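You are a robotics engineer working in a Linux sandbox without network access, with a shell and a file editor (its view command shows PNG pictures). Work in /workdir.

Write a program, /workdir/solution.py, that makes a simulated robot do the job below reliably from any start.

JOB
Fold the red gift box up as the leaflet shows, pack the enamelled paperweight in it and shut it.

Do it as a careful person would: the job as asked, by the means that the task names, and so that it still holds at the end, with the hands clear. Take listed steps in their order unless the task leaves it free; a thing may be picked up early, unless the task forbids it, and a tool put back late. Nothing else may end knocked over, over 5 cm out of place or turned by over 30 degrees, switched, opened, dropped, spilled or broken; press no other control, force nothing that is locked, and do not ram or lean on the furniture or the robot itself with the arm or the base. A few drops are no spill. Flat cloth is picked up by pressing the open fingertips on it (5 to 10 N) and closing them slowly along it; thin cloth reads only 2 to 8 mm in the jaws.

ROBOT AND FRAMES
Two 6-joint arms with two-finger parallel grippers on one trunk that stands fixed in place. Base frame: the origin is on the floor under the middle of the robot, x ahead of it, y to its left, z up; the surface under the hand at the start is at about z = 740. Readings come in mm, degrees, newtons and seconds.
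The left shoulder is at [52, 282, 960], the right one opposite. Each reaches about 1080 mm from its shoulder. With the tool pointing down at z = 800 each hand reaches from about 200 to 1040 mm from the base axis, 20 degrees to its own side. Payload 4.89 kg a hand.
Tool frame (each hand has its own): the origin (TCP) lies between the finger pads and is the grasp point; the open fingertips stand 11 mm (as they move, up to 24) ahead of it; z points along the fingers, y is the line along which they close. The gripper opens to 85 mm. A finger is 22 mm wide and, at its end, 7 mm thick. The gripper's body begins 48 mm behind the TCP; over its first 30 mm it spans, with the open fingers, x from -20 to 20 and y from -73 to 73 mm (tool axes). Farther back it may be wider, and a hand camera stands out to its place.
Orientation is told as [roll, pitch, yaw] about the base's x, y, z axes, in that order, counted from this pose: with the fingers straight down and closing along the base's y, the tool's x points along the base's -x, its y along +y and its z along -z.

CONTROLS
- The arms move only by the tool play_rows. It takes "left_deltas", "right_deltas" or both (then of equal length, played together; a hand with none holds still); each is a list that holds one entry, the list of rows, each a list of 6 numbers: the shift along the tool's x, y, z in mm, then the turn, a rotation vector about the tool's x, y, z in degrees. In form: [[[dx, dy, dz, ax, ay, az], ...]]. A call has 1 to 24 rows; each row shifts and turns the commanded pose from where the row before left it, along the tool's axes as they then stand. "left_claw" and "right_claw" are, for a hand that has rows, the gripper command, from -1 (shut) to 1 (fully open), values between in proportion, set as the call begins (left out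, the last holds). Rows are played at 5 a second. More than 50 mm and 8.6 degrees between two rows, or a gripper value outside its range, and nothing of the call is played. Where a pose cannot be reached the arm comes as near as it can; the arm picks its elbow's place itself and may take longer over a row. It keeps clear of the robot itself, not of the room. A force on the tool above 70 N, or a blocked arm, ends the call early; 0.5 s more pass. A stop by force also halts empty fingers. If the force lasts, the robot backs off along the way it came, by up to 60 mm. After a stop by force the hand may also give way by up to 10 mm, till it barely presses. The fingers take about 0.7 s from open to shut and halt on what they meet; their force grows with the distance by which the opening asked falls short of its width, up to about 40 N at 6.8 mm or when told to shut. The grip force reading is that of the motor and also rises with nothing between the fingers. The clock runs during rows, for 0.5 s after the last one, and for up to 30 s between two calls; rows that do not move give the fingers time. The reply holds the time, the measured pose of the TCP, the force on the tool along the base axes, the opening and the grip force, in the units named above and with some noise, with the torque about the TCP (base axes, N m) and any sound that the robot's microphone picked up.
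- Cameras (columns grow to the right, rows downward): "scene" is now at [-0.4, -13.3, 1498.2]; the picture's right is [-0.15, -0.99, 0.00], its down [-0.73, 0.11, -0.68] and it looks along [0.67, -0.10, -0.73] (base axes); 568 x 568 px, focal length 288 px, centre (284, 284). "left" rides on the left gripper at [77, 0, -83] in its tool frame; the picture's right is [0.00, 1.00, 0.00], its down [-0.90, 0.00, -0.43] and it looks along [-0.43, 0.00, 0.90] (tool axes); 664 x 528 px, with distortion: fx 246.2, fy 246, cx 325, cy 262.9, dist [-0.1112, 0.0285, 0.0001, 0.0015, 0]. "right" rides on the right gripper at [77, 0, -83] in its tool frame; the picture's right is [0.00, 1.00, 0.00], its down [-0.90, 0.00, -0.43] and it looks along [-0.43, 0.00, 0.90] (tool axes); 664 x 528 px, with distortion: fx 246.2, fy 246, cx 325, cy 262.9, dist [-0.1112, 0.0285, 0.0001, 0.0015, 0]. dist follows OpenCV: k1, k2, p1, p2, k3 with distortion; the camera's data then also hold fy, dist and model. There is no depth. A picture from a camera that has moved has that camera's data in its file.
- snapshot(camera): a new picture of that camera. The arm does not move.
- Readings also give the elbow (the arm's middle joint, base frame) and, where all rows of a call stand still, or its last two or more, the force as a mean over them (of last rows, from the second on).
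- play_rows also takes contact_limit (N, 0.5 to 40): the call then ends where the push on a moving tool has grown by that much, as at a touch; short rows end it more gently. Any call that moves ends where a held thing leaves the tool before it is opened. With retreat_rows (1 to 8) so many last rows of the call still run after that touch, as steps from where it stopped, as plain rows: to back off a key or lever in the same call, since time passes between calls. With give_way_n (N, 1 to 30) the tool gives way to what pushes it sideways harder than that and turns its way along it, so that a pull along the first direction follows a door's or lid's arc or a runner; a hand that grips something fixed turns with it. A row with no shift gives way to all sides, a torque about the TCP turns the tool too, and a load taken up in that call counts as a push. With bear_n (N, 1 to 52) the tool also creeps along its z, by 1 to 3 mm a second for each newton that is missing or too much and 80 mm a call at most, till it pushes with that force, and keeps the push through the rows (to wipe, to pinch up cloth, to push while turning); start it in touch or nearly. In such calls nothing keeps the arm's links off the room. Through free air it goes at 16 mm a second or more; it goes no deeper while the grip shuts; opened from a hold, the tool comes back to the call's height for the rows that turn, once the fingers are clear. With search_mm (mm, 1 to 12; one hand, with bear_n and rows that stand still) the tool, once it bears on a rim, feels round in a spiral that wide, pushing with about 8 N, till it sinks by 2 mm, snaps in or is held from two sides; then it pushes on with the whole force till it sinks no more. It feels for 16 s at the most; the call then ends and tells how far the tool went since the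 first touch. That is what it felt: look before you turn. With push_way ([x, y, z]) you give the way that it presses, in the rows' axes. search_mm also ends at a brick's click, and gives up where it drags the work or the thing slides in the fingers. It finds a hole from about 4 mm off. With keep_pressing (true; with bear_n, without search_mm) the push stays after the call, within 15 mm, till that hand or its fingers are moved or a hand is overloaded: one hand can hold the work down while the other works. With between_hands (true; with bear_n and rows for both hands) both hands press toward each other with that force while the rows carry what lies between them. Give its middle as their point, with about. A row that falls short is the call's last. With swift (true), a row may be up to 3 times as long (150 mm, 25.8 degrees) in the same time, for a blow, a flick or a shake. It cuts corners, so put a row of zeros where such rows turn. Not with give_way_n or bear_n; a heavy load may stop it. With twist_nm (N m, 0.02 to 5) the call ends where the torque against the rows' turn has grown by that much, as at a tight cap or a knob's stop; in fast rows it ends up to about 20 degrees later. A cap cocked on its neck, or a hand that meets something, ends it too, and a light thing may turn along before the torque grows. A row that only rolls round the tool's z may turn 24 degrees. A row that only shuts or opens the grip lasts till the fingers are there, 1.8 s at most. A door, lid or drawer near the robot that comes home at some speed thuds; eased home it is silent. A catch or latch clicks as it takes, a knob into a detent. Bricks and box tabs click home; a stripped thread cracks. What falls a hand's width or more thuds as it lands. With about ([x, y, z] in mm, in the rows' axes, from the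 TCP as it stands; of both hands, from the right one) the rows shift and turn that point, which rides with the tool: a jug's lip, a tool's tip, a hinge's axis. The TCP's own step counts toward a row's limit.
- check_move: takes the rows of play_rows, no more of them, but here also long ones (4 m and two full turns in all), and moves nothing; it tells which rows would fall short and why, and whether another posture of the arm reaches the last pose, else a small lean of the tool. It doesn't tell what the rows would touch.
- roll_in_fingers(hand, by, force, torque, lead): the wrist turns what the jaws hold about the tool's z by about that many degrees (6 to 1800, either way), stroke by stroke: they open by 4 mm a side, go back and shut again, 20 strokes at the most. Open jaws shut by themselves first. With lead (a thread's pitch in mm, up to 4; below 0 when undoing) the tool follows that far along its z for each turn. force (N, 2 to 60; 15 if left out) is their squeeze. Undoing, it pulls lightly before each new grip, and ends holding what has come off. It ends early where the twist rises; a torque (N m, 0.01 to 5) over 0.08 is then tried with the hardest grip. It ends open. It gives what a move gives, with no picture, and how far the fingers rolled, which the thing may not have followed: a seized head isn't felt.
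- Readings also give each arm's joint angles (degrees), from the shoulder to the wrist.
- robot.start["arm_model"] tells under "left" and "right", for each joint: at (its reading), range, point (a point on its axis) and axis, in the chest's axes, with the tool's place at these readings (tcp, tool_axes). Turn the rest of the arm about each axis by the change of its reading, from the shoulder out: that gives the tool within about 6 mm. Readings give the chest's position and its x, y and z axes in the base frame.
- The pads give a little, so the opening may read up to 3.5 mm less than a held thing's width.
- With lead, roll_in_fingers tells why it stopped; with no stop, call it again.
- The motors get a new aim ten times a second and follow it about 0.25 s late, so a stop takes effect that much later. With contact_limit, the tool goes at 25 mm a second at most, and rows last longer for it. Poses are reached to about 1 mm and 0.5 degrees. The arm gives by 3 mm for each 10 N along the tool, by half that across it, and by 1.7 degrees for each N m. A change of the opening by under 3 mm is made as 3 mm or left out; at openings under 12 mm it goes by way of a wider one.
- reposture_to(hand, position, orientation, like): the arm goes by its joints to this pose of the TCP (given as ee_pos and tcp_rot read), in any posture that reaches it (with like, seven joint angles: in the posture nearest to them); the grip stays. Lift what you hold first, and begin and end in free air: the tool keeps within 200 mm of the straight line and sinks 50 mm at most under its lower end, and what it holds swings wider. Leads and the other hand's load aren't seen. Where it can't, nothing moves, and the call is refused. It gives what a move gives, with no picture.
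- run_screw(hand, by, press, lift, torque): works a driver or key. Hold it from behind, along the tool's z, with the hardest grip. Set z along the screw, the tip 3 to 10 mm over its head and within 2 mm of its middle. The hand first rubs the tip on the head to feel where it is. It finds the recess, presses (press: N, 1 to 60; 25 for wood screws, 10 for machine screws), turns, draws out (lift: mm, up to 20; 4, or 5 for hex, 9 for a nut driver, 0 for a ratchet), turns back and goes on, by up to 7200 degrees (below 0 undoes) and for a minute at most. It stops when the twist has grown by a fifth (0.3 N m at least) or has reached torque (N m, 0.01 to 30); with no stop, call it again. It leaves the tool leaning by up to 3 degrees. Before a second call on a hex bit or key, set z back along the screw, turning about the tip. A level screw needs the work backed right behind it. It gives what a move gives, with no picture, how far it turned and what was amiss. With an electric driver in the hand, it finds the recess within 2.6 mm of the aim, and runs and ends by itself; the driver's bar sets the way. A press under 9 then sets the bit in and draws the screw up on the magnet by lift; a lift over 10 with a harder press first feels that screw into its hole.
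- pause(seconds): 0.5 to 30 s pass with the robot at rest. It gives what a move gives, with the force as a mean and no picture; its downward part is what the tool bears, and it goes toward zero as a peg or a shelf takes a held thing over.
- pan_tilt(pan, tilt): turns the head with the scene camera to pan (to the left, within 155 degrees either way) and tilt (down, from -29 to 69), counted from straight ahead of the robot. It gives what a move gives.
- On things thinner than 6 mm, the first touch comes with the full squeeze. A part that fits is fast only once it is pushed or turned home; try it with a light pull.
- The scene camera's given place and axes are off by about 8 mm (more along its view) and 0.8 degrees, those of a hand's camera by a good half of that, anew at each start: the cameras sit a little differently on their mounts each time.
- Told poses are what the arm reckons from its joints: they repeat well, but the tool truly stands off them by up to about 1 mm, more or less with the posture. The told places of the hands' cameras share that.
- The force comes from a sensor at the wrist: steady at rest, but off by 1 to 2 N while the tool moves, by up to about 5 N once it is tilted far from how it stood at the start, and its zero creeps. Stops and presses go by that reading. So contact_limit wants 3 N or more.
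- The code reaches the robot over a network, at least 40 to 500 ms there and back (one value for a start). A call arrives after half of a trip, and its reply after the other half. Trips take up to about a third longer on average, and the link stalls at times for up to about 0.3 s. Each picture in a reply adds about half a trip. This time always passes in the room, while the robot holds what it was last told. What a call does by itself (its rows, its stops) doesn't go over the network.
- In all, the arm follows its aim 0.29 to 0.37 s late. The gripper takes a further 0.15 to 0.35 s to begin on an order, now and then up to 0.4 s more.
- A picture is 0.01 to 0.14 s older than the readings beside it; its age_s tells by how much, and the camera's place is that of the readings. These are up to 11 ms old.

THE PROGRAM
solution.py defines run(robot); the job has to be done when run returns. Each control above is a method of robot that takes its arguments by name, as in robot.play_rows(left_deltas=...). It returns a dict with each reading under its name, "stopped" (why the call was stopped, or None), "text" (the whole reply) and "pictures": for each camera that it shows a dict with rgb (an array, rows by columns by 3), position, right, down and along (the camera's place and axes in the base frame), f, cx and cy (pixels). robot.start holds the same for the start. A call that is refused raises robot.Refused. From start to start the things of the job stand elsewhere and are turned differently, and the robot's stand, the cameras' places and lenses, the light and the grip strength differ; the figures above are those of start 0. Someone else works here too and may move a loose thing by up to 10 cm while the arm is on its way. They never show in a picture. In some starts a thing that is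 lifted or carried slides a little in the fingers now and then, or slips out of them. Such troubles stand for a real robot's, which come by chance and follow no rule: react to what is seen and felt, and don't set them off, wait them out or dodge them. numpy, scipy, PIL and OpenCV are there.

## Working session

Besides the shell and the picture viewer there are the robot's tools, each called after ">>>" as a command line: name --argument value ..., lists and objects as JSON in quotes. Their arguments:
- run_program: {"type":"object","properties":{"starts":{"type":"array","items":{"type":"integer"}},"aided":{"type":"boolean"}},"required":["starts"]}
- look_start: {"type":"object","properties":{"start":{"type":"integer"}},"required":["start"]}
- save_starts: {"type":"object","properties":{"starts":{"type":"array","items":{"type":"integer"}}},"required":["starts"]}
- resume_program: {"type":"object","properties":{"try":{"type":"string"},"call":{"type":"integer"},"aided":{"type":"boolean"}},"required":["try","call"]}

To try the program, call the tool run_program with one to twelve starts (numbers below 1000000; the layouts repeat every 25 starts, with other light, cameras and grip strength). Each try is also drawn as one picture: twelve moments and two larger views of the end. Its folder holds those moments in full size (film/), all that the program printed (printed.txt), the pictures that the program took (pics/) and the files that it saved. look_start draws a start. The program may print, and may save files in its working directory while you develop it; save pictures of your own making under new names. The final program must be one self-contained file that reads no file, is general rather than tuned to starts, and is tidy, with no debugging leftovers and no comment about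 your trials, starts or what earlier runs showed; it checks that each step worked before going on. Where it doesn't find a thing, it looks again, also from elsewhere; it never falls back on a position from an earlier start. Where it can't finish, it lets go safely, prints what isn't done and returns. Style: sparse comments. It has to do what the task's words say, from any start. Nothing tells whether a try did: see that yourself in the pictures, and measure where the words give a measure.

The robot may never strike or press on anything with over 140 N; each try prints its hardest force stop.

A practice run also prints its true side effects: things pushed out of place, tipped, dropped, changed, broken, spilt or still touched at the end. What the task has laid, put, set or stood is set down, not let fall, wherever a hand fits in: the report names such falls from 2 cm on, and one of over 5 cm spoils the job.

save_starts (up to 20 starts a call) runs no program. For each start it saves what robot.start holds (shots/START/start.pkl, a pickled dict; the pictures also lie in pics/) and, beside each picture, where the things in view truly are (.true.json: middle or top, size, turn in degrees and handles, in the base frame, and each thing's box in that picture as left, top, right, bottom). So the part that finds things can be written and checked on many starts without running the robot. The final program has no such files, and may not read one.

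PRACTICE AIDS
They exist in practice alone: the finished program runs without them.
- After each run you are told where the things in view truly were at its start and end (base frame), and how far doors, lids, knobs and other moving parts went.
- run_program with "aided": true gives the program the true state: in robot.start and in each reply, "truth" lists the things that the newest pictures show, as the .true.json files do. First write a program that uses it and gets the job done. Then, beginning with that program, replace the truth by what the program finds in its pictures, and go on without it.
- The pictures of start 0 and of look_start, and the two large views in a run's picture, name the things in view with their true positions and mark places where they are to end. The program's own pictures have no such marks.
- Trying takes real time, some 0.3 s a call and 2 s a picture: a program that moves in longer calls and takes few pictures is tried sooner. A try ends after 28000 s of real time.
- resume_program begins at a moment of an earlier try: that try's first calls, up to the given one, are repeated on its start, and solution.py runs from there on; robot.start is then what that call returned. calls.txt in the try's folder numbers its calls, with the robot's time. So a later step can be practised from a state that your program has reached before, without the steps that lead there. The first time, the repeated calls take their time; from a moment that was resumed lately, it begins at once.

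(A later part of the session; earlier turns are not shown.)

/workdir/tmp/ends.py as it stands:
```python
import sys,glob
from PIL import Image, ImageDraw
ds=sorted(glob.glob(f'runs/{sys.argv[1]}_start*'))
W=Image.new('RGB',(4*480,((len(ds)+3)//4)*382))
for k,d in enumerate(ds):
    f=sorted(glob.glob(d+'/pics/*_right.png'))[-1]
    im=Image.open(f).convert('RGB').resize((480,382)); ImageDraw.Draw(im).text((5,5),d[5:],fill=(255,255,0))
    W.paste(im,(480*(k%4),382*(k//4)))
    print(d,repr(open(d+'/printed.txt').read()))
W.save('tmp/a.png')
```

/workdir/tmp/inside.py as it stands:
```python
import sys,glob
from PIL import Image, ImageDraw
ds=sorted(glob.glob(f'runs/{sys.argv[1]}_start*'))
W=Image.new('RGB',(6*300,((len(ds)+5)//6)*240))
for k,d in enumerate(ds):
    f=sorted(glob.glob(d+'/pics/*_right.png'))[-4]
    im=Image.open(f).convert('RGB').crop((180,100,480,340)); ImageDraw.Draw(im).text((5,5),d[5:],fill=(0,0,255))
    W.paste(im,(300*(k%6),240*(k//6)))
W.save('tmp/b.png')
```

View /workdir/tmp/a.png

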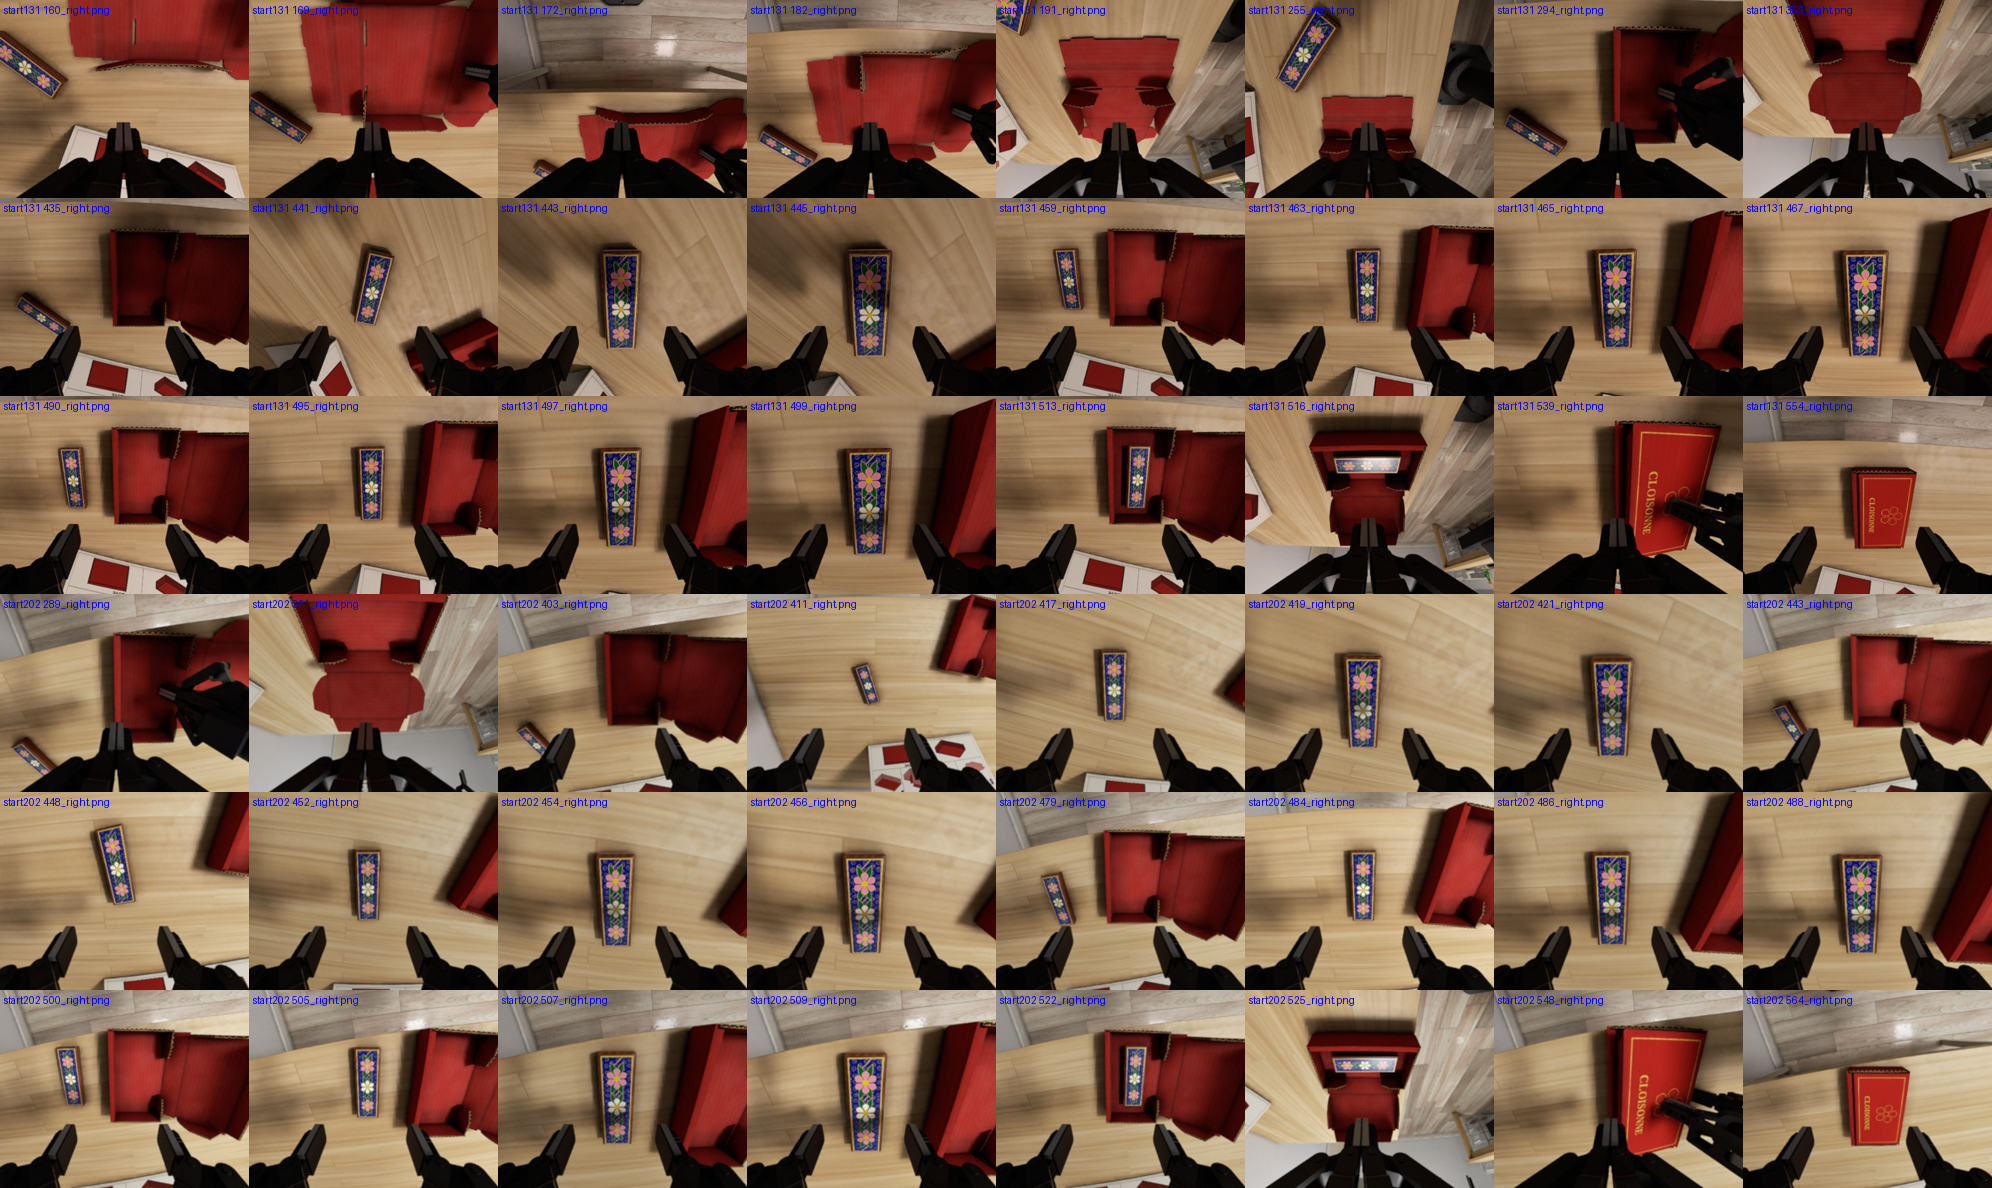

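>>> run_program --starts '[207,208,222,223,224,230,234,235,236,238,268,287]'

```text
start 207: the program ran to its end; ended at 812 s after 469 calls; force stops 0; side effects: none; picture: runs/124_start207/film.png
truly, at the start (base frame, mm): red gift box middle [831.0, 141.0, 741.0], turned 7.0 degrees; enamelled paperweight middle [805.0, -237.0, 751.0], turned 108.0 degrees; red gift box inside top [830.0, 142.0, 743.0], turned 7.0 degrees; red gift box left back ear middle [709.0, 204.0, 741.0], turned to 0.0 degrees (shut 90.0, open 0.0); red gift box left lid wing middle [710.0, 281.0, 741.0], turned to 0.0 degrees (shut 90.0, open 0.0); red gift box left side middle [718.0, 127.0, 741.0], turned to 0.0 degrees (shut 90.0, open 0.0); red gift box lid middle [812.0, 291.0, 741.0], turned to -0.0 degrees (shut 90.0, open 0.0); red gift box back wall middle [821.0, 218.0, 741.0], turned to -0.0 degrees (shut 90.0, open 0.0); red gift box left front ear middle [728.0, 47.0, 741.0], turned to -0.0 degrees (shut 90.0, open 0.0); red gift box lid flap middle [804.0, 359.0, 741.0], turned to 0.0 degrees (shut 90.0, open 0.0); red gift box front wall middle [840.0, 63.0, 741.0], turned to -0.0 degrees (shut 90.0, open 0.0)
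truly, at the end (base frame, mm): 
truly, parts that move: red gift box left back ear turns from 90 (shut) to 0 (open) degrees: 0 at the start, -25.5 to 157.9 on the way, 89.3 at the end; red gift box left lid wing turns from 90 (shut) to 0 (open) degrees: 0 at the start, -0.1 to 162.5 on the way, 94.2 at the end; red gift box left side turns from 90 (shut) to 0 (open) degrees: 0 at the start, 0 to 145.1 on the way, 89.8 at the end; red gift box lid turns from 90 (shut) to 0 (open) degrees: -0 at the start, -2.7 to 91.7 on the way, 91.7 at the end; red gift box back wall turns from 90 (shut) to 0 (open) degrees: -0 at the start, -0.1 to 90.7 on the way, 86.9 at the end; red gift box left front ear turns from 90 (shut) to 0 (open) degrees: -0 at the start, -25.5 to 156.5 on the way, 89.5 at the end; red gift box lid flap turns from 90 (shut) to 0 (open) degrees: 0 at the start, -2 to 103.9 on the way, 87.5 at the end; red gift box front wall turns from 90 (shut) to 0 (open) degrees: -0 at the start, -0 to 90.7 on the way, 89.4 at the end

start 208: the program ran to its end; ended at 891 s after 468 calls; force stops 0; side effects: none; picture: runs/124_start208/film.png
truly, at the start (base frame, mm): red gift box middle [830.0, 138.0, 741.0], turned -15.0 degrees; enamelled paperweight middle [792.0, -258.0, 751.0], turned 105.0 degrees; red gift box inside top [831.0, 140.0, 743.0], turned -15.0 degrees; red gift box left side middle [721.0, 168.0, 741.0], turned to 0.0 degrees (shut 90.0, open 0.0); red gift box left back ear middle [741.0, 242.0, 741.0], turned to 0.0 degrees (shut 90.0, open 0.0); red gift box left front ear middle [700.0, 90.0, 741.0], turned to -0.0 degrees (shut 90.0, open 0.0); red gift box left lid wing middle [771.0, 313.0, 741.0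], turned to 0.0 degrees (shut 90.0, open 0.0); red gift box back wall middle [850.0, 214.0, 741.0], turned to -0.0 degrees (shut 90.0, open 0.0)
truly, at the end (base frame, mm): 
truly, parts that move: red gift box left side turns from 90 (shut) to 0 (open) degrees: 0 at the start, 0 to 146.4 on the way, 89.6 at the end; red gift box left back ear turns from 90 (shut) to 0 (open) degrees: 0 at the start, -27.9 to 159.4 on the way, 89.3 at the end; red gift box left front ear turns from 90 (shut) to 0 (open) degrees: -0 at the start, -27.9 to 154.1 on the way, 89.5 at the end; red gift box left lid wing turns from 90 (shut) to 0 (open) degrees: 0 at the start, 0 to 158 on the way, 91.8 at the end; red gift box back wall turns from 90 (shut) to 0 (open) degrees: -0 at the start, -0.2 to 90.9 on the way, 86.9 at the end; red gift box lid turns from 90 (shut) to 0 (open) degrees: -0 at the start, -3.5 to 91.8 on the way, 91.8 at the end; red gift box lid flap turns from 90 (shut) to 0 (open) degrees: 0 at the start, -7.1 to 104.1 on the way, 87.4 at the end; red gift box right lid wing turns from 90 (shut) to 0 (open) degrees: 0 at the start, -0.3 to 146.5 on the way, 87.2 at the end

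start 222: the program ran to its end; ended at 886 s after 452 calls; force stops 0; side effects: none; picture: runs/124_start222/film.png
truly, at the start (base frame, mm): red gift box middle [743.0, -82.0, 741.0], turned -174.0 degrees; enamelled paperweight middle [684.0, -392.0, 751.0], turned 135.0 degrees; red gift box inside top [743.0, -83.0, 743.0], turned -174.0 degrees; red gift box right front ear middle [622.0, -14.0, 741.0], turned to -0.0 degrees (shut 90.0, open 0.0); red gift box lid flap middle [767.0, -300.0, 741.0], turned to 0.0 degrees (shut 90.0, open 0.0); red gift box right lid wing middle [658.0, -246.0, 741.0], turned to 0.0 degrees (shut 90.0, open 0.0); red gift box inner wall middle [730.0, 45.0, 741.0], turned to -0.0 degrees (shut 90.0, open 0.0); red gift box right side middle [631.0, -94.0, 741.0], turned to 0.0 degrees (shut 90.0, open 0.0); red gift box wall top middle [732.0, 21.0, 741.0], turned to -0.0 degrees (shut 90.0, open 0.0); red gift box front wall middle [735.0, -4.0, 741.0], turned to -0.0 degrees (shut 90.0, open 0.0); red gift box lid middle [759.0, -232.0, 741.0], turned to -0.0 degrees (shut 90.0, open 0.0); red gift box right back ear middle [639.0, -171.0, 741.0], turned to 0.0 degrees (shut 90.0, open 0.0); red gift box left lid wing middle [862.0, -224.0, 741.0], turned to 0.0 degrees (shut 90.0, open 0.0); red gift box back wall middle [752.0, -160.0, 741.0], turned to -0.0 degrees (shut 90.0, open 0.0); red gift box left front ear middle [847.0, 10.0, 741.0], turned to -0.0 degrees (shut 90.0, open 0.0); red gift box left side middle [856.0, -70.0, 741.0], turned to 0.0 degrees (shut 90.0, open 0.0)
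truly, at the end (base frame, mm): 
truly, parts that move: red gift box right front ear turns from 90 (shut) to 0 (open) degrees: -0 at the start, -28.1 to 156.6 on the way, 89.5 at the end; red gift box lid flap turns from 90 (shut) to 0 (open) degrees: 0 at the start, -2 to 101.8 on the way, 87.3 at the end; red gift box right lid wing turns from 90 (shut) to 0 (open) degrees: 0 at the start, -0.4 to 160.3 on the way, 92.8 at the end; red gift box inner wall turns from 90 (shut) to 0 (open) degrees: -0 at the start, -0.8 to 108.8 on the way, 96.1 at the end; red gift box right side turns from 90 (shut) to 0 (open) degrees: 0 at the start, 0 to 146.6 on the way, 89.5 at the end; red gift box wall top turns from 90 (shut) to 0 (open) degrees: -0 at the start, -0.5 to 98.5 on the way, 82.9 at the end; red gift box front wall turns from 90 (shut) to 0 (open) degrees: -0 at the start, -0.1 to 90.7 on the way, 89.3 at the end; red gift box lid turns from 90 (shut) to 0 (open) degrees: -0 at the start, -3.5 to 91.9 on the way, 91.9 at the end

start 223: the program ran to its end; ended at 771 s after 455 calls; force stops 0; side effects: none; picture: runs/124_start223/film.png
truly, at the start (base frame, mm): red gift box middle [753.0, 86.0, 741.0], turned 33.0 degrees; enamelled paperweight middle [682.0, -225.0, 751.0], turned -107.0 degrees; red gift box inside top [752.0, 87.0, 743.0], turned 33.0 degrees; red gift box left lid wing middle [583.0, 159.0, 741.0], turned to 0.0 degrees (shut 90.0, open 0.0); red gift box lid flap middle [633.0, 270.0, 741.0], turned to 0.0 degrees (shut 90.0, open 0.0); red gift box left front ear middle [702.0, -43.0, 741.0], turned to -0.0 degrees (shut 90.0, open 0.0); red gift box lid middle [670.0, 213.0, 741.0], turned to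 -0.0 degrees (shut 90.0, open 0.0); red gift box left back ear middle [616.0, 90.0, 741.0], turned to 0.0 degrees (shut 90.0, open 0.0); red gift box back wall middle [710.0, 152.0, 741.0], turned to -0.0 degrees (shut 90.0, open 0.0); red gift box left side middle [658.0, 24.0, 741.0], turned to 0.0 degrees (shut 90.0, open 0.0); red gift box inner wall middle [822.0, -21.0, 741.0], turned to -0.0 degrees (shut 90.0, open 0.0); red gift box right lid wing middle [755.0, 271.0, 741.0], turned to 0.0 degrees (shut 90.0, open 0.0); red gift box wall top middle [809.0, -1.0, 741.0], turned to -0.0 degrees (shut 90.0, open 0.0); red gift box front wall middle [795.0, 20.0, 741.0], turned to -0.0 degrees (shut 90.0, open 0.0); red gift box right back ear middle [805.0, 212.0, 741.0], turned to 0.0 degrees (shut 90.0, open 0.0)
truly, at the end (base frame, mm): red gift box middle [673.0, 70.0, 741.0], turned 0.0 degrees; red gift box left lid wing middle [586.0, 75.0, 769.0], turned to 92.3 degrees (shut 90.0, open 0.0); red gift box left side middle [581.0, 70.0, 763.0], turned to 89.7 degrees (shut 90.0, open 0.0); red gift box back wall middle [673.0, 128.0, 763.0], turned to 87.0 degrees (shut 90.0, open 0.0)
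truly, parts that move: red gift box left lid wing turns from 90 (shut) to 0 (open) degrees: 0 at the start, 0 to 160.8 on the way, 92.3 at the end; red gift box lid flap turns from 90 (shut) to 0 (open) degrees: 0 at the start, -3.1 to 102.1 on the way, 86.9 at the end; red gift box left front ear turns from 90 (shut) to 0 (open) degrees: -0 at the start, -28.6 to 159.1 on the way, 89.5 at the end; red gift box lid turns from 90 (shut) to 0 (open) degrees: -0 at the start, -3.3 to 92.4 on the way, 92.4 at the end; red gift box left back ear turns from 90 (shut) to 0 (open) degrees: 0 at the start, -28.5 to 156.6 on the way, 89.3 at the end; red gift box back wall turns from 90 (shut) to 0 (open) degrees: -0 at the start, -0.1 to 90.9 on the way, 87 at the end; red gift box left side turns from 90 (shut) to 0 (open) degrees: 0 at the start, 0 to 146.7 on the way, 89.7 at the end; red gift box inner wall turns from 90 (shut) to 0 (open) degrees: -0 at the start, -1 to 108.9 on the way, 95.6 at the end

start 224: the program ran to its end; ended at 997 s after 463 calls; force stops 0; side effects: none; picture: runs/124_start224/film.png
truly, at the start (base frame, mm): red gift box middle [767.0, 109.0, 741.0], turned -118.0 degrees; enamelled paperweight middle [823.0, -263.0, 751.0], turned 164.0 degrees; red gift box inside top [769.0, 108.0, 743.0], turned -118.0 degrees; red gift box inner wall middle [655.0, 169.0, 741.0], turned to -0.0 degrees (shut 90.0, open 0.0); red gift box right side middle [714.0, 9.0, 741.0], turned to 0.0 degrees (shut 90.0, open 0.0); red gift box wall top middle [676.0, 158.0, 741.0], turned to -0.0 degrees (shut 90.0, open 0.0); red gift box right back ear middle [783.0, -27.0, 741.0], turned to 0.0 degrees (shut 90.0, open 0.0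); red gift box right front ear middle [643.0, 47.0, 741.0], turned to -0.0 degrees (shut 90.0, open 0.0); red gift box front wall middle [698.0, 146.0, 741.0], turned to -0.0 degrees (shut 90.0, open 0.0); red gift box left front ear middle [749.0, 247.0, 741.0], turned to -0.0 degrees (shut 90.0, open 0.0); red gift box right lid wing middle [855.0, -54.0, 741.0], turned to 0.0 degrees (shut 90.0, open 0.0); red gift box left side middle [820.0, 209.0, 741.0], turned to 0.0 degrees (shut 90.0, open 0.0)
truly, at the end (base frame, mm): red gift box middle [700.0, 15.0, 741.0], turned 0.0 degrees
truly, parts that move: red gift box inner wall turns from 90 (shut) to 0 (open) degrees: -0 at the start, -0 to 109.2 on the way, 97.8 at the end; red gift box right side turns from 90 (shut) to 0 (open) degrees: 0 at the start, 0 to 146.5 on the way, 89 at the end; red gift box wall top turns from 90 (shut) to 0 (open) degrees: -0 at the start, -0.6 to 98.5 on the way, 81.1 at the end; red gift box right back ear turns from 90 (shut) to 0 (open) degrees: 0 at the start, -27.9 to 159.5 on the way, 89.5 at the end; red gift box right front ear turns from 90 (shut) to 0 (open) degrees: -0 at the start, -27.9 to 157.1 on the way, 89.5 at the end; red gift box front wall turns from 90 (shut) to 0 (open) degrees: -0 at the start, -0.1 to 90.7 on the way, 89.4 at the end; red gift box left front ear turns from 90 (shut) to 0 (open) degrees: -0 at the start, -27.9 to 158.6 on the way, 89.5 at the end; red gift box right lid wing turns from 90 (shut) to 0 (open) degrees: 0 at the start, -0.5 to 160.1 on the way, 93 at the end

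start 230: the program ran to its end; ended at 842 s after 454 calls; force stops 0; side effects: none; picture: runs/124_start230/film.png
truly, at the start (base frame, mm): red gift box middle [743.0, 23.0, 741.0], turned -176.0 degrees; enamelled paperweight middle [786.0, -325.0, 751.0], turned 62.0 degrees; red gift box inside top [743.0, 21.0, 743.0], turned -176.0 degrees; red gift box right front ear middle [625.0, 95.0, 741.0], turned to -0.0 degrees (shut 90.0, open 0.0); red gift box inner wall middle [735.0, 150.0, 741.0], turned to -0.0 degrees (shut 90.0, open 0.0); red gift box wall top middle [736.0, 126.0, 741.0], turned to -0.0 degrees (shut 90.0, open 0.0); red gift box right side middle [630.0, 15.0, 741.0], turned to 0.0 degrees (shut 90.0, open 0.0); red gift box front wall middle [738.0, 101.0, 741.0], turned to -0.0 degrees (shut 90.0, open 0.0); red gift box lid flap middle [758.0, -197.0, 741.0], turned to 0.0 degrees (shut 90.0, open 0.0); red gift box right lid wing middle [651.0, -138.0, 741.0], turned to 0.0 degrees (shut 90.0, open 0.0); red gift box right back ear middle [636.0, -62.0, 741.0], turned to 0.0 degrees (shut 90.0, open 0.0); red gift box lid middle [753.0, -128.0, 741.0], turned to -0.0 degrees (shut 90.0, open 0.0); red gift box left front ear middle [851.0, 110.0, 741.0], turned to -0.0 degrees (shut 90.0, open 0.0); red gift box back wall middle [748.0, -55.0, 741.0], turned to -0.0 degrees (shut 90.0, open 0.0); red gift box left side middle [856.0, 30.0, 741.0], turned to 0.0 degrees (shut 90.0, open 0.0); red gift box left lid wing middle [856.0, -124.0, 741.0], turned to 0.0 degrees (shut 90.0, open 0.0)
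truly, at the end (base frame, mm): red gift box middle [698.0, 15.0, 741.0], turned -2.0 degrees
truly, parts that move: red gift box right front ear turns from 90 (shut) to 0 (open) degrees: -0 at the start, -30.9 to 155.4 on the way, 89.5 at the end; red gift box inner wall turns from 90 (shut) to 0 (open) degrees: -0 at the start, -0.8 to 108.6 on the way, 97.8 at the end; red gift box wall top turns from 90 (shut) to 0 (open) degrees: -0 at the start, -0.5 to 98.6 on the way, 81.2 at the end; red gift box right side turns from 90 (shut) to 0 (open) degrees: 0 at the start, 0 to 147.2 on the way, 89 at the end; red gift box front wall turns from 90 (shut) to 0 (open) degrees: -0 at the start, -0 to 90.8 on the way, 89.4 at the end; red gift box lid flap turns from 90 (shut) to 0 (open) degrees: 0 at the start, -3.2 to 109.7 on the way, 87.2 at the end; red gift box right lid wing turns from 90 (shut) to 0 (open) degrees: 0 at the start, -0.3 to 159.6 on the way, 90.6 at the end; red gift box right back ear turns from 90 (shut) to 0 (open) degrees: 0 at the start, -30.8 to 156.7 on the way, 89.4 at the end

start 234: the program ran to its end; ended at 858 s after 470 calls; force stops 0; side effects: none; picture: runs/124_start234/film.png
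truly, at the start (base frame, mm): red gift box middle [791.0, 108.0, 741.0], turned 44.0 degrees; enamelled paperweight middle [971.0, -43.0, 751.0], turned -44.0 degrees; red gift box inside top [790.0, 109.0, 743.0], turned 44.0 degrees; red gift box lid flap middle [640.0, 267.0, 741.0], turned to 0.0 degrees (shut 90.0, open 0.0); red gift box right lid wing middle [759.0, 290.0, 741.0], turned to 0.0 degrees (shut 90.0, open 0.0); red gift box lid middle [687.0, 217.0, 741.0], turned to -0.0 degrees (shut 90.0, open 0.0); red gift box right back ear middle [819.0, 242.0, 741.0], turned to 0.0 degrees (shut 90.0, open 0.0); red gift box back wall middle [737.0, 164.0, 741.0], turned to -0.0 degrees (shut 90.0, open 0.0); red gift box left lid wing middle [611.0, 148.0, 741.0], turned to 0.0 degrees (shut 90.0, open 0.0); box leaflet middle [1008.0, 408.0, 873.0], turned -52.0 degrees; red gift box right side middle [873.0, 186.0, 741.0], turned to 0.0 degrees (shut 90.0, open 0.0); red gift box left back ear middle [656.0, 86.0, 741.0], turned to 0.0 degrees (shut 90.0, open 0.0); red gift box left side middle [709.0, 30.0, 741.0], turned to 0.0 degrees (shut 90.0, open 0.0); red gift box left front ear middle [765.0, -28.0, 741.0], turned to -0.0 degrees (shut 90.0, open 0.0)
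truly, at the end (base frame, mm): red gift box left lid wing middle [525.0, 245.0, 770.0], turned to 90.0 degrees (shut 90.0, open 0.0); red gift box left side middle [519.0, 241.0, 763.0], turned to 89.0 degrees (shut 90.0, open 0.0); red gift box lid middle [611.0, 235.0, 785.0], turned to 92.3 degrees (shut 90.0, open 0.0); red gift box back wall middle [619.0, 285.0, 763.0], turned to 87.0 degrees (shut 90.0, open 0.0); red gift box wall top middle [603.0, 175.0, 785.0], turned to 83.0 degrees (shut 90.0, open 0.0); red gift box lid flap middle [604.0, 183.0, 768.0], turned to 87.0 degrees (shut 90.0, open 0.0); red gift box inner wall middle [604.0, 179.0, 764.0], turned to 96.0 degrees (shut 90.0, open 0.0); red gift box front wall middle [603.0, 172.0, 763.0], turned to 89.3 degrees (shut 90.0, open 0.0); red gift box right side middle [701.0, 215.0, 763.0], turned to 89.5 degrees (shut 90.0, open 0.0)
truly, parts that move: red gift box lid flap turns from 90 (shut) to 0 (open) degrees: 0 at the start, -4.4 to 114.7 on the way, 87 at the end; red gift box right lid wing turns from 90 (shut) to 0 (open) degrees: 0 at the start, 0 to 162 on the way, 92.3 at the end; red gift box lid turns from 90 (shut) to 0 (open) degrees: -0 at the start, -1.4 to 92.3 on the way, 92.3 at the end; red gift box right back ear turns from 90 (shut) to 0 (open) degrees: 0 at the start, -27.8 to 157.2 on the way, 89.3 at the end; red gift box back wall turns from 90 (shut) to 0 (open) degrees: -0 at the start, -0.1 to 91.1 on the way, 87 at the end; red gift box left lid wing turns from 90 (shut) to 0 (open) degrees: 0 at the start, -0.1 to 158.3 on the way, 90 at the end; red gift box right side turns from 90 (shut) to 0 (open) degrees: 0 at the start, 0 to 146 on the way, 89.5 at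 the end; red gift box left back ear turns from 90 (shut) to 0 (open) degrees: 0 at the start, -27.9 to 155.1 on the way, 89.4 at the end

start 235: the program ran to its end; ended at 805 s after 447 calls; force stops 0; side effects: none; picture: runs/124_start235/film.png
truly, at the start (base frame, mm): red gift box middle [796.0, 24.0, 741.0], turned -21.0 degrees; enamelled paperweight middle [780.0, -273.0, 751.0], turned 131.0 degrees; red gift box inside top [797.0, 25.0, 743.0], turned -21.0 degrees; red gift box left side middle [691.0, 65.0, 741.0], turned to 0.0 degrees (shut 90.0, open 0.0); red gift box left back ear middle [719.0, 137.0, 741.0], turned to 0.0 degrees (shut 90.0, open 0.0); red gift box left front ear middle [662.0, -10.0, 741.0], turned to -0.0 degrees (shut 90.0, open 0.0); red gift box left lid wing middle [757.0, 204.0, 741.0], turned to 0.0 degrees (shut 90.0, open 0.0); red gift box back wall middle [825.0, 96.0, 741.0], turned to -0.0 degrees (shut 90.0, open 0.0); red gift box front wall middle [768.0, -49.0, 741.0], turned to -0.0 degrees (shut 90.0, open 0.0); red gift box lid middle [851.0, 164.0, 741.0], turned to -0.0 degrees (shut 90.0, open 0.0); red gift box wall top middle [759.0, -73.0, 741.0], turned to -0.0 degrees (shut 90.0, open 0.0); red gift box inner wall middle [750.0, -95.0, 741.0], turned to -0.0 degrees (shut 90.0, open 0.0); red gift box lid flap middle [876.0, 228.0, 741.0], turned to 0.0 degrees (shut 90.0, open 0.0)
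truly, at the end (base frame, mm): red gift box middle [684.0, 26.0, 741.0], turned 0.0 degrees
truly, parts that move: red gift box left side turns from 90 (shut) to 0 (open) degrees: 0 at the start, 0 to 148 on the way, 90.2 at the end; red gift box left back ear turns from 90 (shut) to 0 (open) degrees: 0 at the start, -34.7 to 157 on the way, 89.3 at the end; red gift box left front ear turns from 90 (shut) to 0 (open) degrees: -0 at the start, -34.7 to 156.3 on the way, 89.5 at the end; red gift box left lid wing turns from 90 (shut) to 0 (open) degrees: 0 at the start, 0 to 159.5 on the way, 92.1 at the end; red gift box back wall turns from 90 (shut) to 0 (open) degrees: -0 at the start, -0.3 to 91.3 on the way, 86.9 at the end; red gift box front wall turns from 90 (shut) to 0 (open) degrees: -0 at the start, -0.1 to 90.6 on the way, 89.4 at the end; red gift box lid turns from 90 (shut) to 0 (open) degrees: -0 at the start, -2.1 to 91.6 on the way, 91.6 at the end; red gift box wall top turns from 90 (shut) to 0 (open) degrees: -0 at the start, -0.6 to 98.4 on the way, 82.3 at the end

start 236: the program ran to its end; ended at 791 s after 452 calls; force stops 0; side effects: none; picture: runs/124_start236/film.png
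truly, at the start (base frame, mm): red gift box middle [495.0, 101.0, 741.0], turned -11.0 degrees; enamelled paperweight middle [499.0, -238.0, 751.0], turned 11.0 degrees; red gift box inside top [496.0, 102.0, 743.0], turned -11.0 degrees; red gift box right lid wing middle [625.0, 233.0, 741.0], turned to 0.0 degrees (shut 90.0, open 0.0); red gift box lid flap middle [536.0, 317.0, 741.0], turned to 0.0 degrees (shut 90.0, open 0.0); red gift box lid middle [523.0, 249.0, 741.0], turned to -0.0 degrees (shut 90.0, open 0.0); red gift box right back ear middle [621.0, 156.0, 741.0], turned to 0.0 degrees (shut 90.0, open 0.0); red gift box back wall middle [510.0, 178.0, 741.0], turned to -0.0 degrees (shut 90.0, open 0.0); red gift box left lid wing middle [423.0, 271.0, 741.0], turned to 0.0 degrees (shut 90.0, open 0.0); red gift box right side middle [607.0, 80.0, 741.0], turned to 0.0 degrees (shut 90.0, open 0.0); box leaflet middle [872.0, 4.0, 873.0], turned -91.0 degrees; red gift box left back ear middle [399.0, 198.0, 741.0], turned to 0.0 degrees (shut 90.0, open 0.0); red gift box right front ear middle [592.0, 1.0, 741.0], turned to -0.0 degrees (shut 90.0, open 0.0); red gift box left side middle [384.0, 122.0, 741.0], turned to 0.0 degrees (shut 90.0, open 0.0); red gift box front wall middle [481.0, 24.0, 741.0], turned to -0.0 degrees (shut 90.0, open 0.0); red gift box inner wall middle [472.0, -25.0, 741.0], turned to -0.0 degrees (shut 90.0, open 0.0)
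truly, at the end (base frame, mm): red gift box back wall middle [509.0, 156.0, 763.0], turned to 86.9 degrees (shut 90.0, open 0.0); red gift box left lid wing middle [414.0, 118.0, 770.0], turned to 90.3 degrees (shut 90.0, open 0.0); red gift box lid middle [500.0, 106.0, 785.0], turned to 92.3 degrees (shut 90.0, open 0.0); red gift box left side middle [409.0, 114.0, 763.0], turned to 89.9 degrees (shut 90.0, open 0.0); red gift box wall top middle [490.0, 46.0, 785.0], turned to 82.2 degrees (shut 90.0, open 0.0); red gift box lid flap middle [491.0, 54.0, 769.0], turned to 87.0 degrees (shut 90.0, open 0.0); red gift box inner wall middle [491.0, 50.0, 764.0], turned to 96.8 degrees (shut 90.0, open 0.0); red gift box right side middle [589.0, 83.0, 763.0], turned to 89.8 degrees (shut 90.0, open 0.0); red gift box front wall middle [489.0, 43.0, 763.0], turned to 89.4 degrees (shut 90.0, open 0.0)
truly, parts that move: red gift box right lid wing turns from 90 (shut) to 0 (open) degrees: 0 at the start, 0 to 148.8 on the way, 87.5 at the end; red gift box lid flap turns from 90 (shut) to 0 (open) degrees: 0 at the start, -8.7 to 102.4 on the way, 87 at the end; red gift box lid turns from 90 (shut) to 0 (open) degrees: -0 at the start, -2.7 to 92.3 on the way, 92.3 at the end; red gift box right back ear turns from 90 (shut) to 0 (open) degrees: 0 at the start, -27.9 to 156 on the way, 89.3 at the end; red gift box back wall turns from 90 (shut) to 0 (open) degrees: -0 at the start, -0.2 to 91.6 on the way, 86.9 at the end; red gift box left lid wing turns from 90 (shut) to 0 (open) degrees: 0 at the start, -0.6 to 158.3 on the way, 90.3 at the end; red gift box right side turns from 90 (shut) to 0 (open) degrees: 0 at the start, 0 to 146.3 on the way, 89.8 at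 the end; red gift box left back ear turns from 90 (shut) to 0 (open) degrees: 0 at the start, -42 to 159.7 on the way, 89.3 at the end

start 238: the program ran to its end; ended at 1011 s after 484 calls; force stops 0; side effects: none; picture: runs/124_start238/film.png
truly, at the start (base frame, mm): red gift box middle [820.0, 10.0, 741.0], turned -164.0 degrees; enamelled paperweight middle [863.0, -276.0, 751.0], turned -15.0 degrees; red gift box inside top [821.0, 8.0, 743.0], turned -164.0 degrees; red gift box right front ear middle [690.0, 57.0, 741.0], turned to -0.0 degrees (shut 90.0, open 0.0); red gift box inner wall middle [786.0, 133.0, 741.0], turned to -0.0 degrees (shut 90.0, open 0.0); red gift box wall top middle [792.0, 109.0, 741.0], turned to -0.0 degrees (shut 90.0, open 0.0); red gift box front wall middle [799.0, 85.0, 741.0], turned to -0.0 degrees (shut 90.0, open 0.0); red gift box right side middle [711.0, -21.0, 741.0], turned to 0.0 degrees (shut 90.0, open 0.0); red gift box right lid wing middle [763.0, -166.0, 741.0], turned to 0.0 degrees (shut 90.0, open 0.0); red gift box right back ear middle [733.0, -95.0, 741.0], turned to 0.0 degrees (shut 90.0, open 0.0); red gift box left front ear middle [907.0, 118.0, 741.0], turned to -0.0 degrees (shut 90.0, open 0.0); red gift box back wall middle [841.0, -65.0, 741.0], turned to -0.0 degrees (shut 90.0, open 0.0); red gift box left side middle [929.0, 41.0, 741.0], turned to 0.0 degrees (shut 90.0, open 0.0); red gift box lid flap middle [880.0, -202.0, 741.0], turned to 0.0 degrees (shut 90.0, open 0.0); red gift box lid middle [861.0, -136.0, 741.0], turned to -0.0 degrees (shut 90.0, open 0.0)
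truly, at the end (base frame, mm): 
truly, parts that move: red gift box right front ear turns from 90 (shut) to 0 (open) degrees: -0 at the start, -27.9 to 157.2 on the way, 89.5 at the end; red gift box inner wall turns from 90 (shut) to 0 (open) degrees: -0 at the start, -0 to 108.7 on the way, 97.6 at the end; red gift box wall top turns from 90 (shut) to 0 (open) degrees: -0 at the start, -0.5 to 98.5 on the way, 81.3 at the end; red gift box front wall turns from 90 (shut) to 0 (open) degrees: -0 at the start, -0 to 90.7 on the way, 89.4 at the end; red gift box right side turns from 90 (shut) to 0 (open) degrees: 0 at the start, 0 to 146.3 on the way, 88.9 at the end; red gift box right lid wing turns from 90 (shut) to 0 (open) degrees: 0 at the start, -0.3 to 160.1 on the way, 92.4 at the end; red gift box right back ear turns from 90 (shut) to 0 (open) degrees: 0 at the start, -27.9 to 158.1 on the way, 89.4 at the end; red gift box left front ear turns from 90 (shut) to 0 (open) degrees: -0 at the start, -27.9 to 156.2 on the way, 89.5 at the end
back wall: stopped in row 14 (left hand): the held thing left the tool; the commanded pose is now the measured one

start 268: the program ran to its end; ended at 777 s after 450 calls; force stops 0; side effects: none; picture: runs/124_start268/film.png
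truly, at the start (base frame, mm): red gift box middle [446.0, 128.0, 741.0], turned -37.0 degrees; enamelled paperweight middle [544.0, -141.0, 751.0], turned -38.0 degrees; red gift box inside top [447.0, 130.0, 743.0], turned -37.0 degrees; red gift box lid flap middle [578.0, 304.0, 741.0], turned to 0.0 degrees (shut 90.0, open 0.0); red gift box lid middle [537.0, 249.0, 741.0], turned to -0.0 degrees (shut 90.0, open 0.0); red gift box right lid wing middle [620.0, 190.0, 741.0], turned to 0.0 degrees (shut 90.0, open 0.0); box leaflet middle [822.0, 110.0, 873.0], turned -102.0 degrees; red gift box left lid wing middle [456.0, 313.0, 741.0], turned to 0.0 degrees (shut 90.0, open 0.0); red gift box back wall middle [493.0, 191.0, 741.0], turned to -0.0 degrees (shut 90.0, open 0.0); red gift box right back ear middle [583.0, 122.0, 741.0], turned to 0.0 degrees (shut 90.0, open 0.0); red gift box left back ear middle [402.0, 258.0, 741.0], turned to 0.0 degrees (shut 90.0, open 0.0); red gift box right side middle [537.0, 60.0, 741.0], turned to 0.0 degrees (shut 90.0, open 0.0); red gift box right front ear middle [488.0, -4.0, 741.0], turned to -0.0 degrees (shut 90.0, open 0.0); red gift box left side middle [356.0, 196.0, 741.0], turned to 0.0 degrees (shut 90.0, open 0.0); red gift box front wall middle [399.0, 66.0, 741.0], turned to -0.0 degrees (shut 90.0, open 0.0); red gift box inner wall middle [369.0, 26.0, 741.0], turned to -0.0 degrees (shut 90.0, open 0.0)
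truly, at the end (base frame, mm): red gift box back wall middle [528.0, 198.0, 763.0], turned to 86.9 degrees (shut 90.0, open 0.0); red gift box lid middle [530.0, 147.0, 786.0], turned to 91.6 degrees (shut 90.0, open 0.0); red gift box left lid wing middle [444.0, 141.0, 770.0], turned to 95.0 degrees (shut 90.0, open 0.0); red gift box left side middle [439.0, 136.0, 763.0], turned to 90.8 degrees (shut 90.0, open 0.0); red gift box wall top middle [532.0, 87.0, 785.0], turned to 81.8 degrees (shut 90.0, open 0.0); red gift box lid flap middle [532.0, 95.0, 770.0], turned to 87.6 degrees (shut 90.0, open 0.0); red gift box right side middle [622.0, 144.0, 763.0], turned to 88.9 degrees (shut 90.0, open 0.0); red gift box inner wall middle [532.0, 90.0, 764.0], turned to 97.1 degrees (shut 90.0, open 0.0); red gift box front wall middle [532.0, 83.0, 763.0], turned to 89.4 degrees (shut 90.0, open 0.0)
truly, parts that move: red gift box lid flap turns from 90 (shut) to 0 (open) degrees: 0 at the start, -8.9 to 102.3 on the way, 87.6 at the end; red gift box lid turns from 90 (shut) to 0 (open) degrees: -0 at the start, -4.2 to 91.6 on the way, 91.6 at the end; red gift box right lid wing turns from 90 (shut) to 0 (open) degrees: 0 at the start, 0 to 158 on the way, 90.6 at the end; red gift box left lid wing turns from 90 (shut) to 0 (open) degrees: 0 at the start, -0.4 to 165.4 on the way, 95 at the end; red gift box back wall turns from 90 (shut) to 0 (open) degrees: -0 at the start, -0.2 to 91.6 on the way, 86.9 at the end; red gift box right back ear turns from 90 (shut) to 0 (open) degrees: 0 at the start, -23.7 to 157.6 on the way, 89.4 at the end; red gift box left back ear turns from 90 (shut) to 0 (open) degrees: 0 at the start, -50.9 to 156.8 on the way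, 89.4 at the end; red gift box right side turns from 90 (shut) to 0 (open) degrees: 0 at the start, 0 to 144.5 on the way, 88.9 at the end

start 287: the program ran to its end; ended at 789 s after 469 calls; force stops 0; side effects: none; picture: runs/124_start287/film.png
truly, at the start (base frame, mm): red gift box middle [392.0, 5.0, 741.0], turned 17.0 degrees; enamelled paperweight middle [424.0, -205.0, 751.0], turned -6.0 degrees; red gift box inside top [392.0, 6.0, 743.0], turned 17.0 degrees; box leaflet middle [702.0, 27.0, 873.0], turned -109.0 degrees; red gift box right back ear middle [477.0, 113.0, 741.0], turned to 0.0 degrees (shut 90.0, open 0.0); red gift box right side middle [500.0, 39.0, 741.0], turned to 0.0 degrees (shut 90.0, open 0.0); red gift box right lid wing middle [444.0, 182.0, 741.0], turned to 0.0 degrees (shut 90.0, open 0.0); red gift box right front ear middle [524.0, -38.0, 741.0], turned to -0.0 degrees (shut 90.0, open 0.0); red gift box back wall middle [369.0, 80.0, 741.0], turned to -0.0 degrees (shut 90.0, open 0.0); red gift box lid middle [347.0, 149.0, 741.0], turned to -0.0 degrees (shut 90.0, open 0.0); red gift box front wall middle [416.0, -70.0, 741.0], turned to -0.0 degrees (shut 90.0, open 0.0); red gift box wall top middle [423.0, -94.0, 741.0], turned to -0.0 degrees (shut 90.0, open 0.0); red gift box lid flap middle [327.0, 215.0, 741.0], turned to 0.0 degrees (shut 90.0, open 0.0); red gift box inner wall middle [430.0, -117.0, 741.0], turned to -0.0 degrees (shut 90.0, open 0.0); red gift box left back ear middle [261.0, 45.0, 741.0], turned to 0.0 degrees (shut 90.0, open 0.0)
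truly, at the end (base frame, mm): red gift box lid middle [521.0, 217.0, 785.0], turned to 91.9 degrees (shut 90.0, open 0.0); red gift box back wall middle [524.0, 267.0, 763.0], turned to 86.9 degrees (shut 90.0, open 0.0); red gift box left side middle [430.0, 213.0, 763.0], turned to 89.4 degrees (shut 90.0, open 0.0); red gift box wall top middle [519.0, 156.0, 785.0], turned to 85.4 degrees (shut 90.0, open 0.0); red gift box lid flap middle [519.0, 164.0, 769.0], turned to 87.3 degrees (shut 90.0, open 0.0); red gift box inner wall middle [519.0, 160.0, 764.0], turned to 93.6 degrees (shut 90.0, open 0.0); red gift box front wall middle [519.0, 153.0, 763.0], turned to 89.3 degrees (shut 90.0, open 0.0); red gift box right side middle [613.0, 206.0, 763.0], turned to 89.8 degrees (shut 90.0, open 0.0)
truly, parts that move: red gift box right back ear turns from 90 (shut) to 0 (open) degrees: 0 at the start, -28.7 to 156.4 on the way, 89.3 at the end; red gift box right side turns from 90 (shut) to 0 (open) degrees: 0 at the start, 0 to 146.8 on the way, 89.8 at the end; red gift box right lid wing turns from 90 (shut) to 0 (open) degrees: 0 at the start, -0.2 to 164.7 on the way, 95.2 at the end; red gift box right front ear turns from 90 (shut) to 0 (open) degrees: -0 at the start, -28.8 to 155.5 on the way, 89.5 at the end; red gift box back wall turns from 90 (shut) to 0 (open) degrees: -0 at the start, -0.1 to 91.5 on the way, 86.9 at the end; red gift box lid turns from 90 (shut) to 0 (open) degrees: -0 at the start, -3.9 to 91.9 on the way, 91.9 at the end; red gift box front wall turns from 90 (shut) to 0 (open) degrees: -0 at the start, -0 to 90.7 on the way, 89.3 at the end; red gift box wall top turns from 90 (shut) to 0 (open) degrees: -0 at the start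, -0.5 to 98.3 on the way, 85.4 at the end
```

```bash
cd /workdir && mkdir -p old/src_124 && cp src/*.py old/src_124/ && cp solution.py old/solution_124.py && python3 tmp/inside.py 124 && python3 tmp/ends.py 124 && python3 - <<'EOF'
from PIL import Image
a=Image.open('tmp/a.png').resize((1440,860)); b=Image.open('tmp/b.png').resize((1440,384))
o=Image.new('RGB',(1440,1244)); o.paste(b,(0,0)); o.paste(a,(0,384)); o.save('tmp/c.png')
EOF
cmp solution.py runs/124_start287/solution.py && echo "solution.py is the tested file"; grep -n "truth\|pickle\|open(\|imread\|imwrite\|\.save(\|\.load(" solution.py; sed -n 1,22p solution.py
```

```text
runs/124_start207 ''
runs/124_start208 ''
runs/124_start222 ''
runs/124_start223 ''
runs/124_start224 ''
runs/124_start230 ''
runs/124_start234 ''
runs/124_start235 ''
runs/124_start236 ''
runs/124_start238 'back wall: stopped in row 14 (left hand): the held thing left the tool; the commanded pose is now the measured one\n'
runs/124_start268 ''
runs/124_start287 ''
solution.py is the tested file
"""Fold the red gift box, pack the paperweight in it and shut the lid."""
import re
from collections import namedtuple
from contextlib import suppress

import cv2
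import numpy as np
from scipy.optimize import least_squares
from scipy.spatial.transform import Rotation

LEFT, RIGHT = 'left', 'right'
OTHER = {LEFT: RIGHT, RIGHT: LEFT}
SIGN = {LEFT: 1, RIGHT: -1}
TIP = 24.0      # shut fingertips ahead of the TCP
CARD = 2.7      # thickness of the card
HOVER = 130.0   # fingertip height for looking and travelling
TABLE = 740.0
BEAM = 185.0    # the robot's own frame reaches this far ahead
ASIDE = 370.0   # the hands park this far from the robot's middle
WALL = -420.0   # a wrist farther right than this may bring its forearm against the wall
```

View /workdir/tmp/c.png

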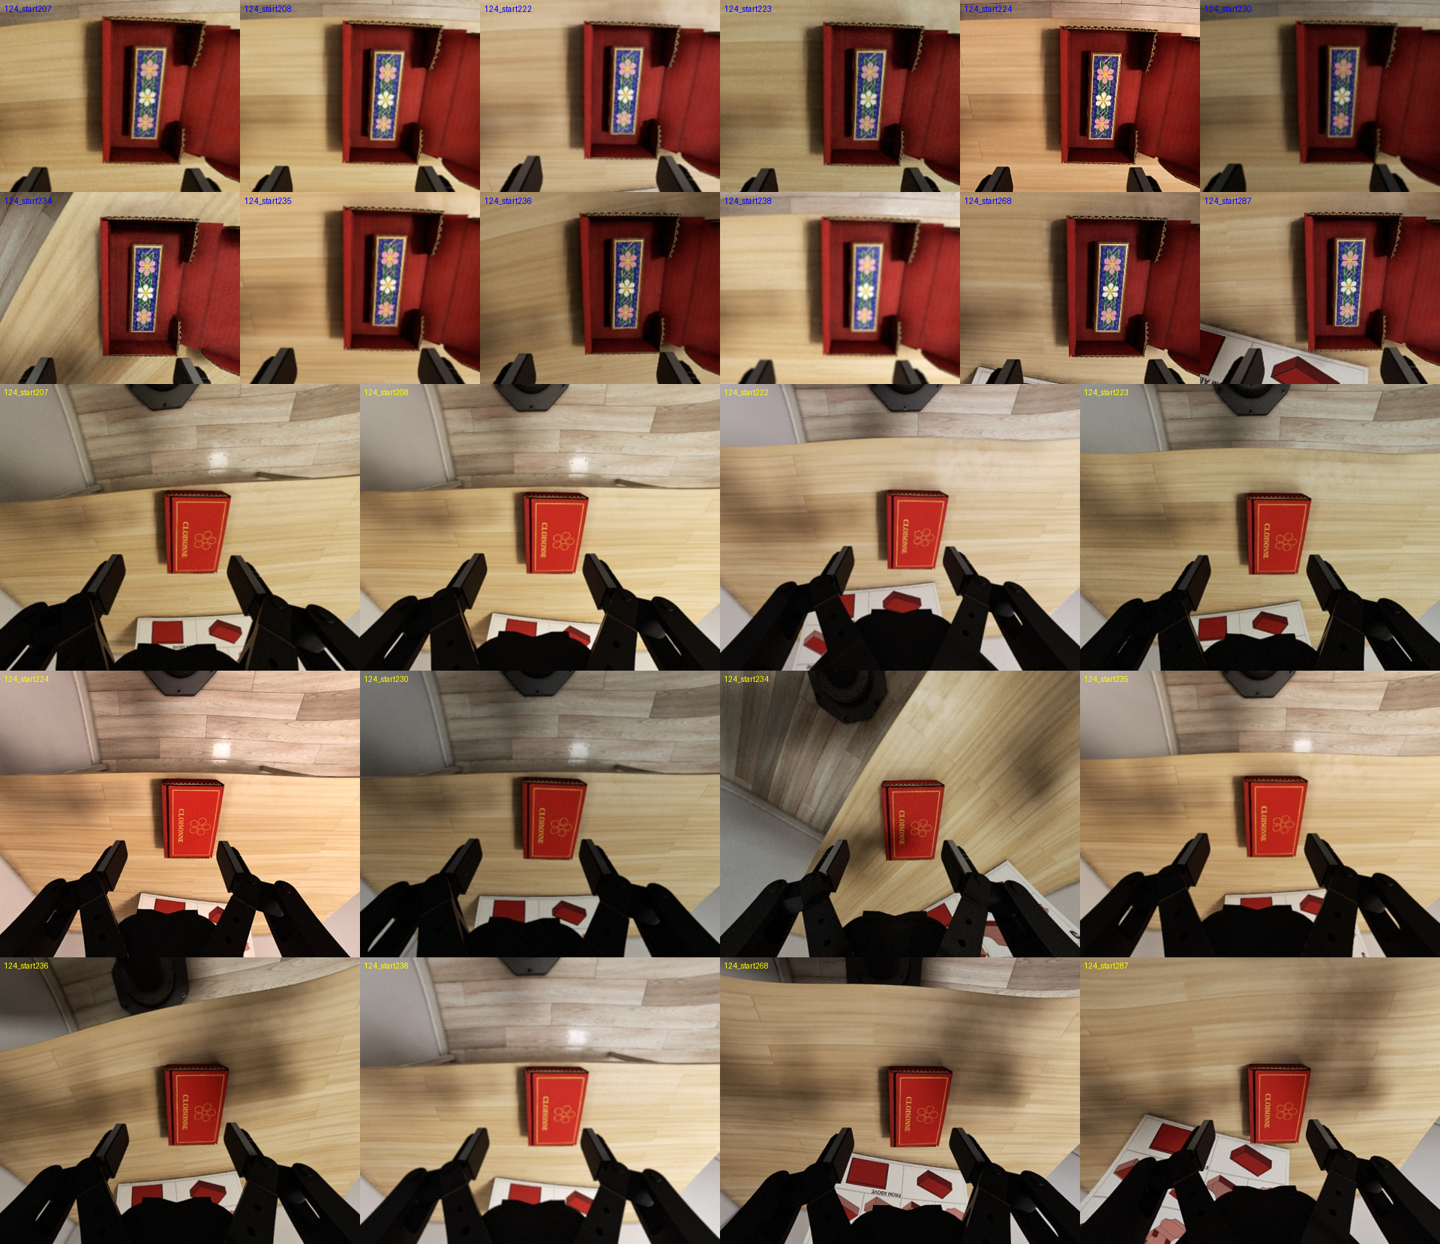

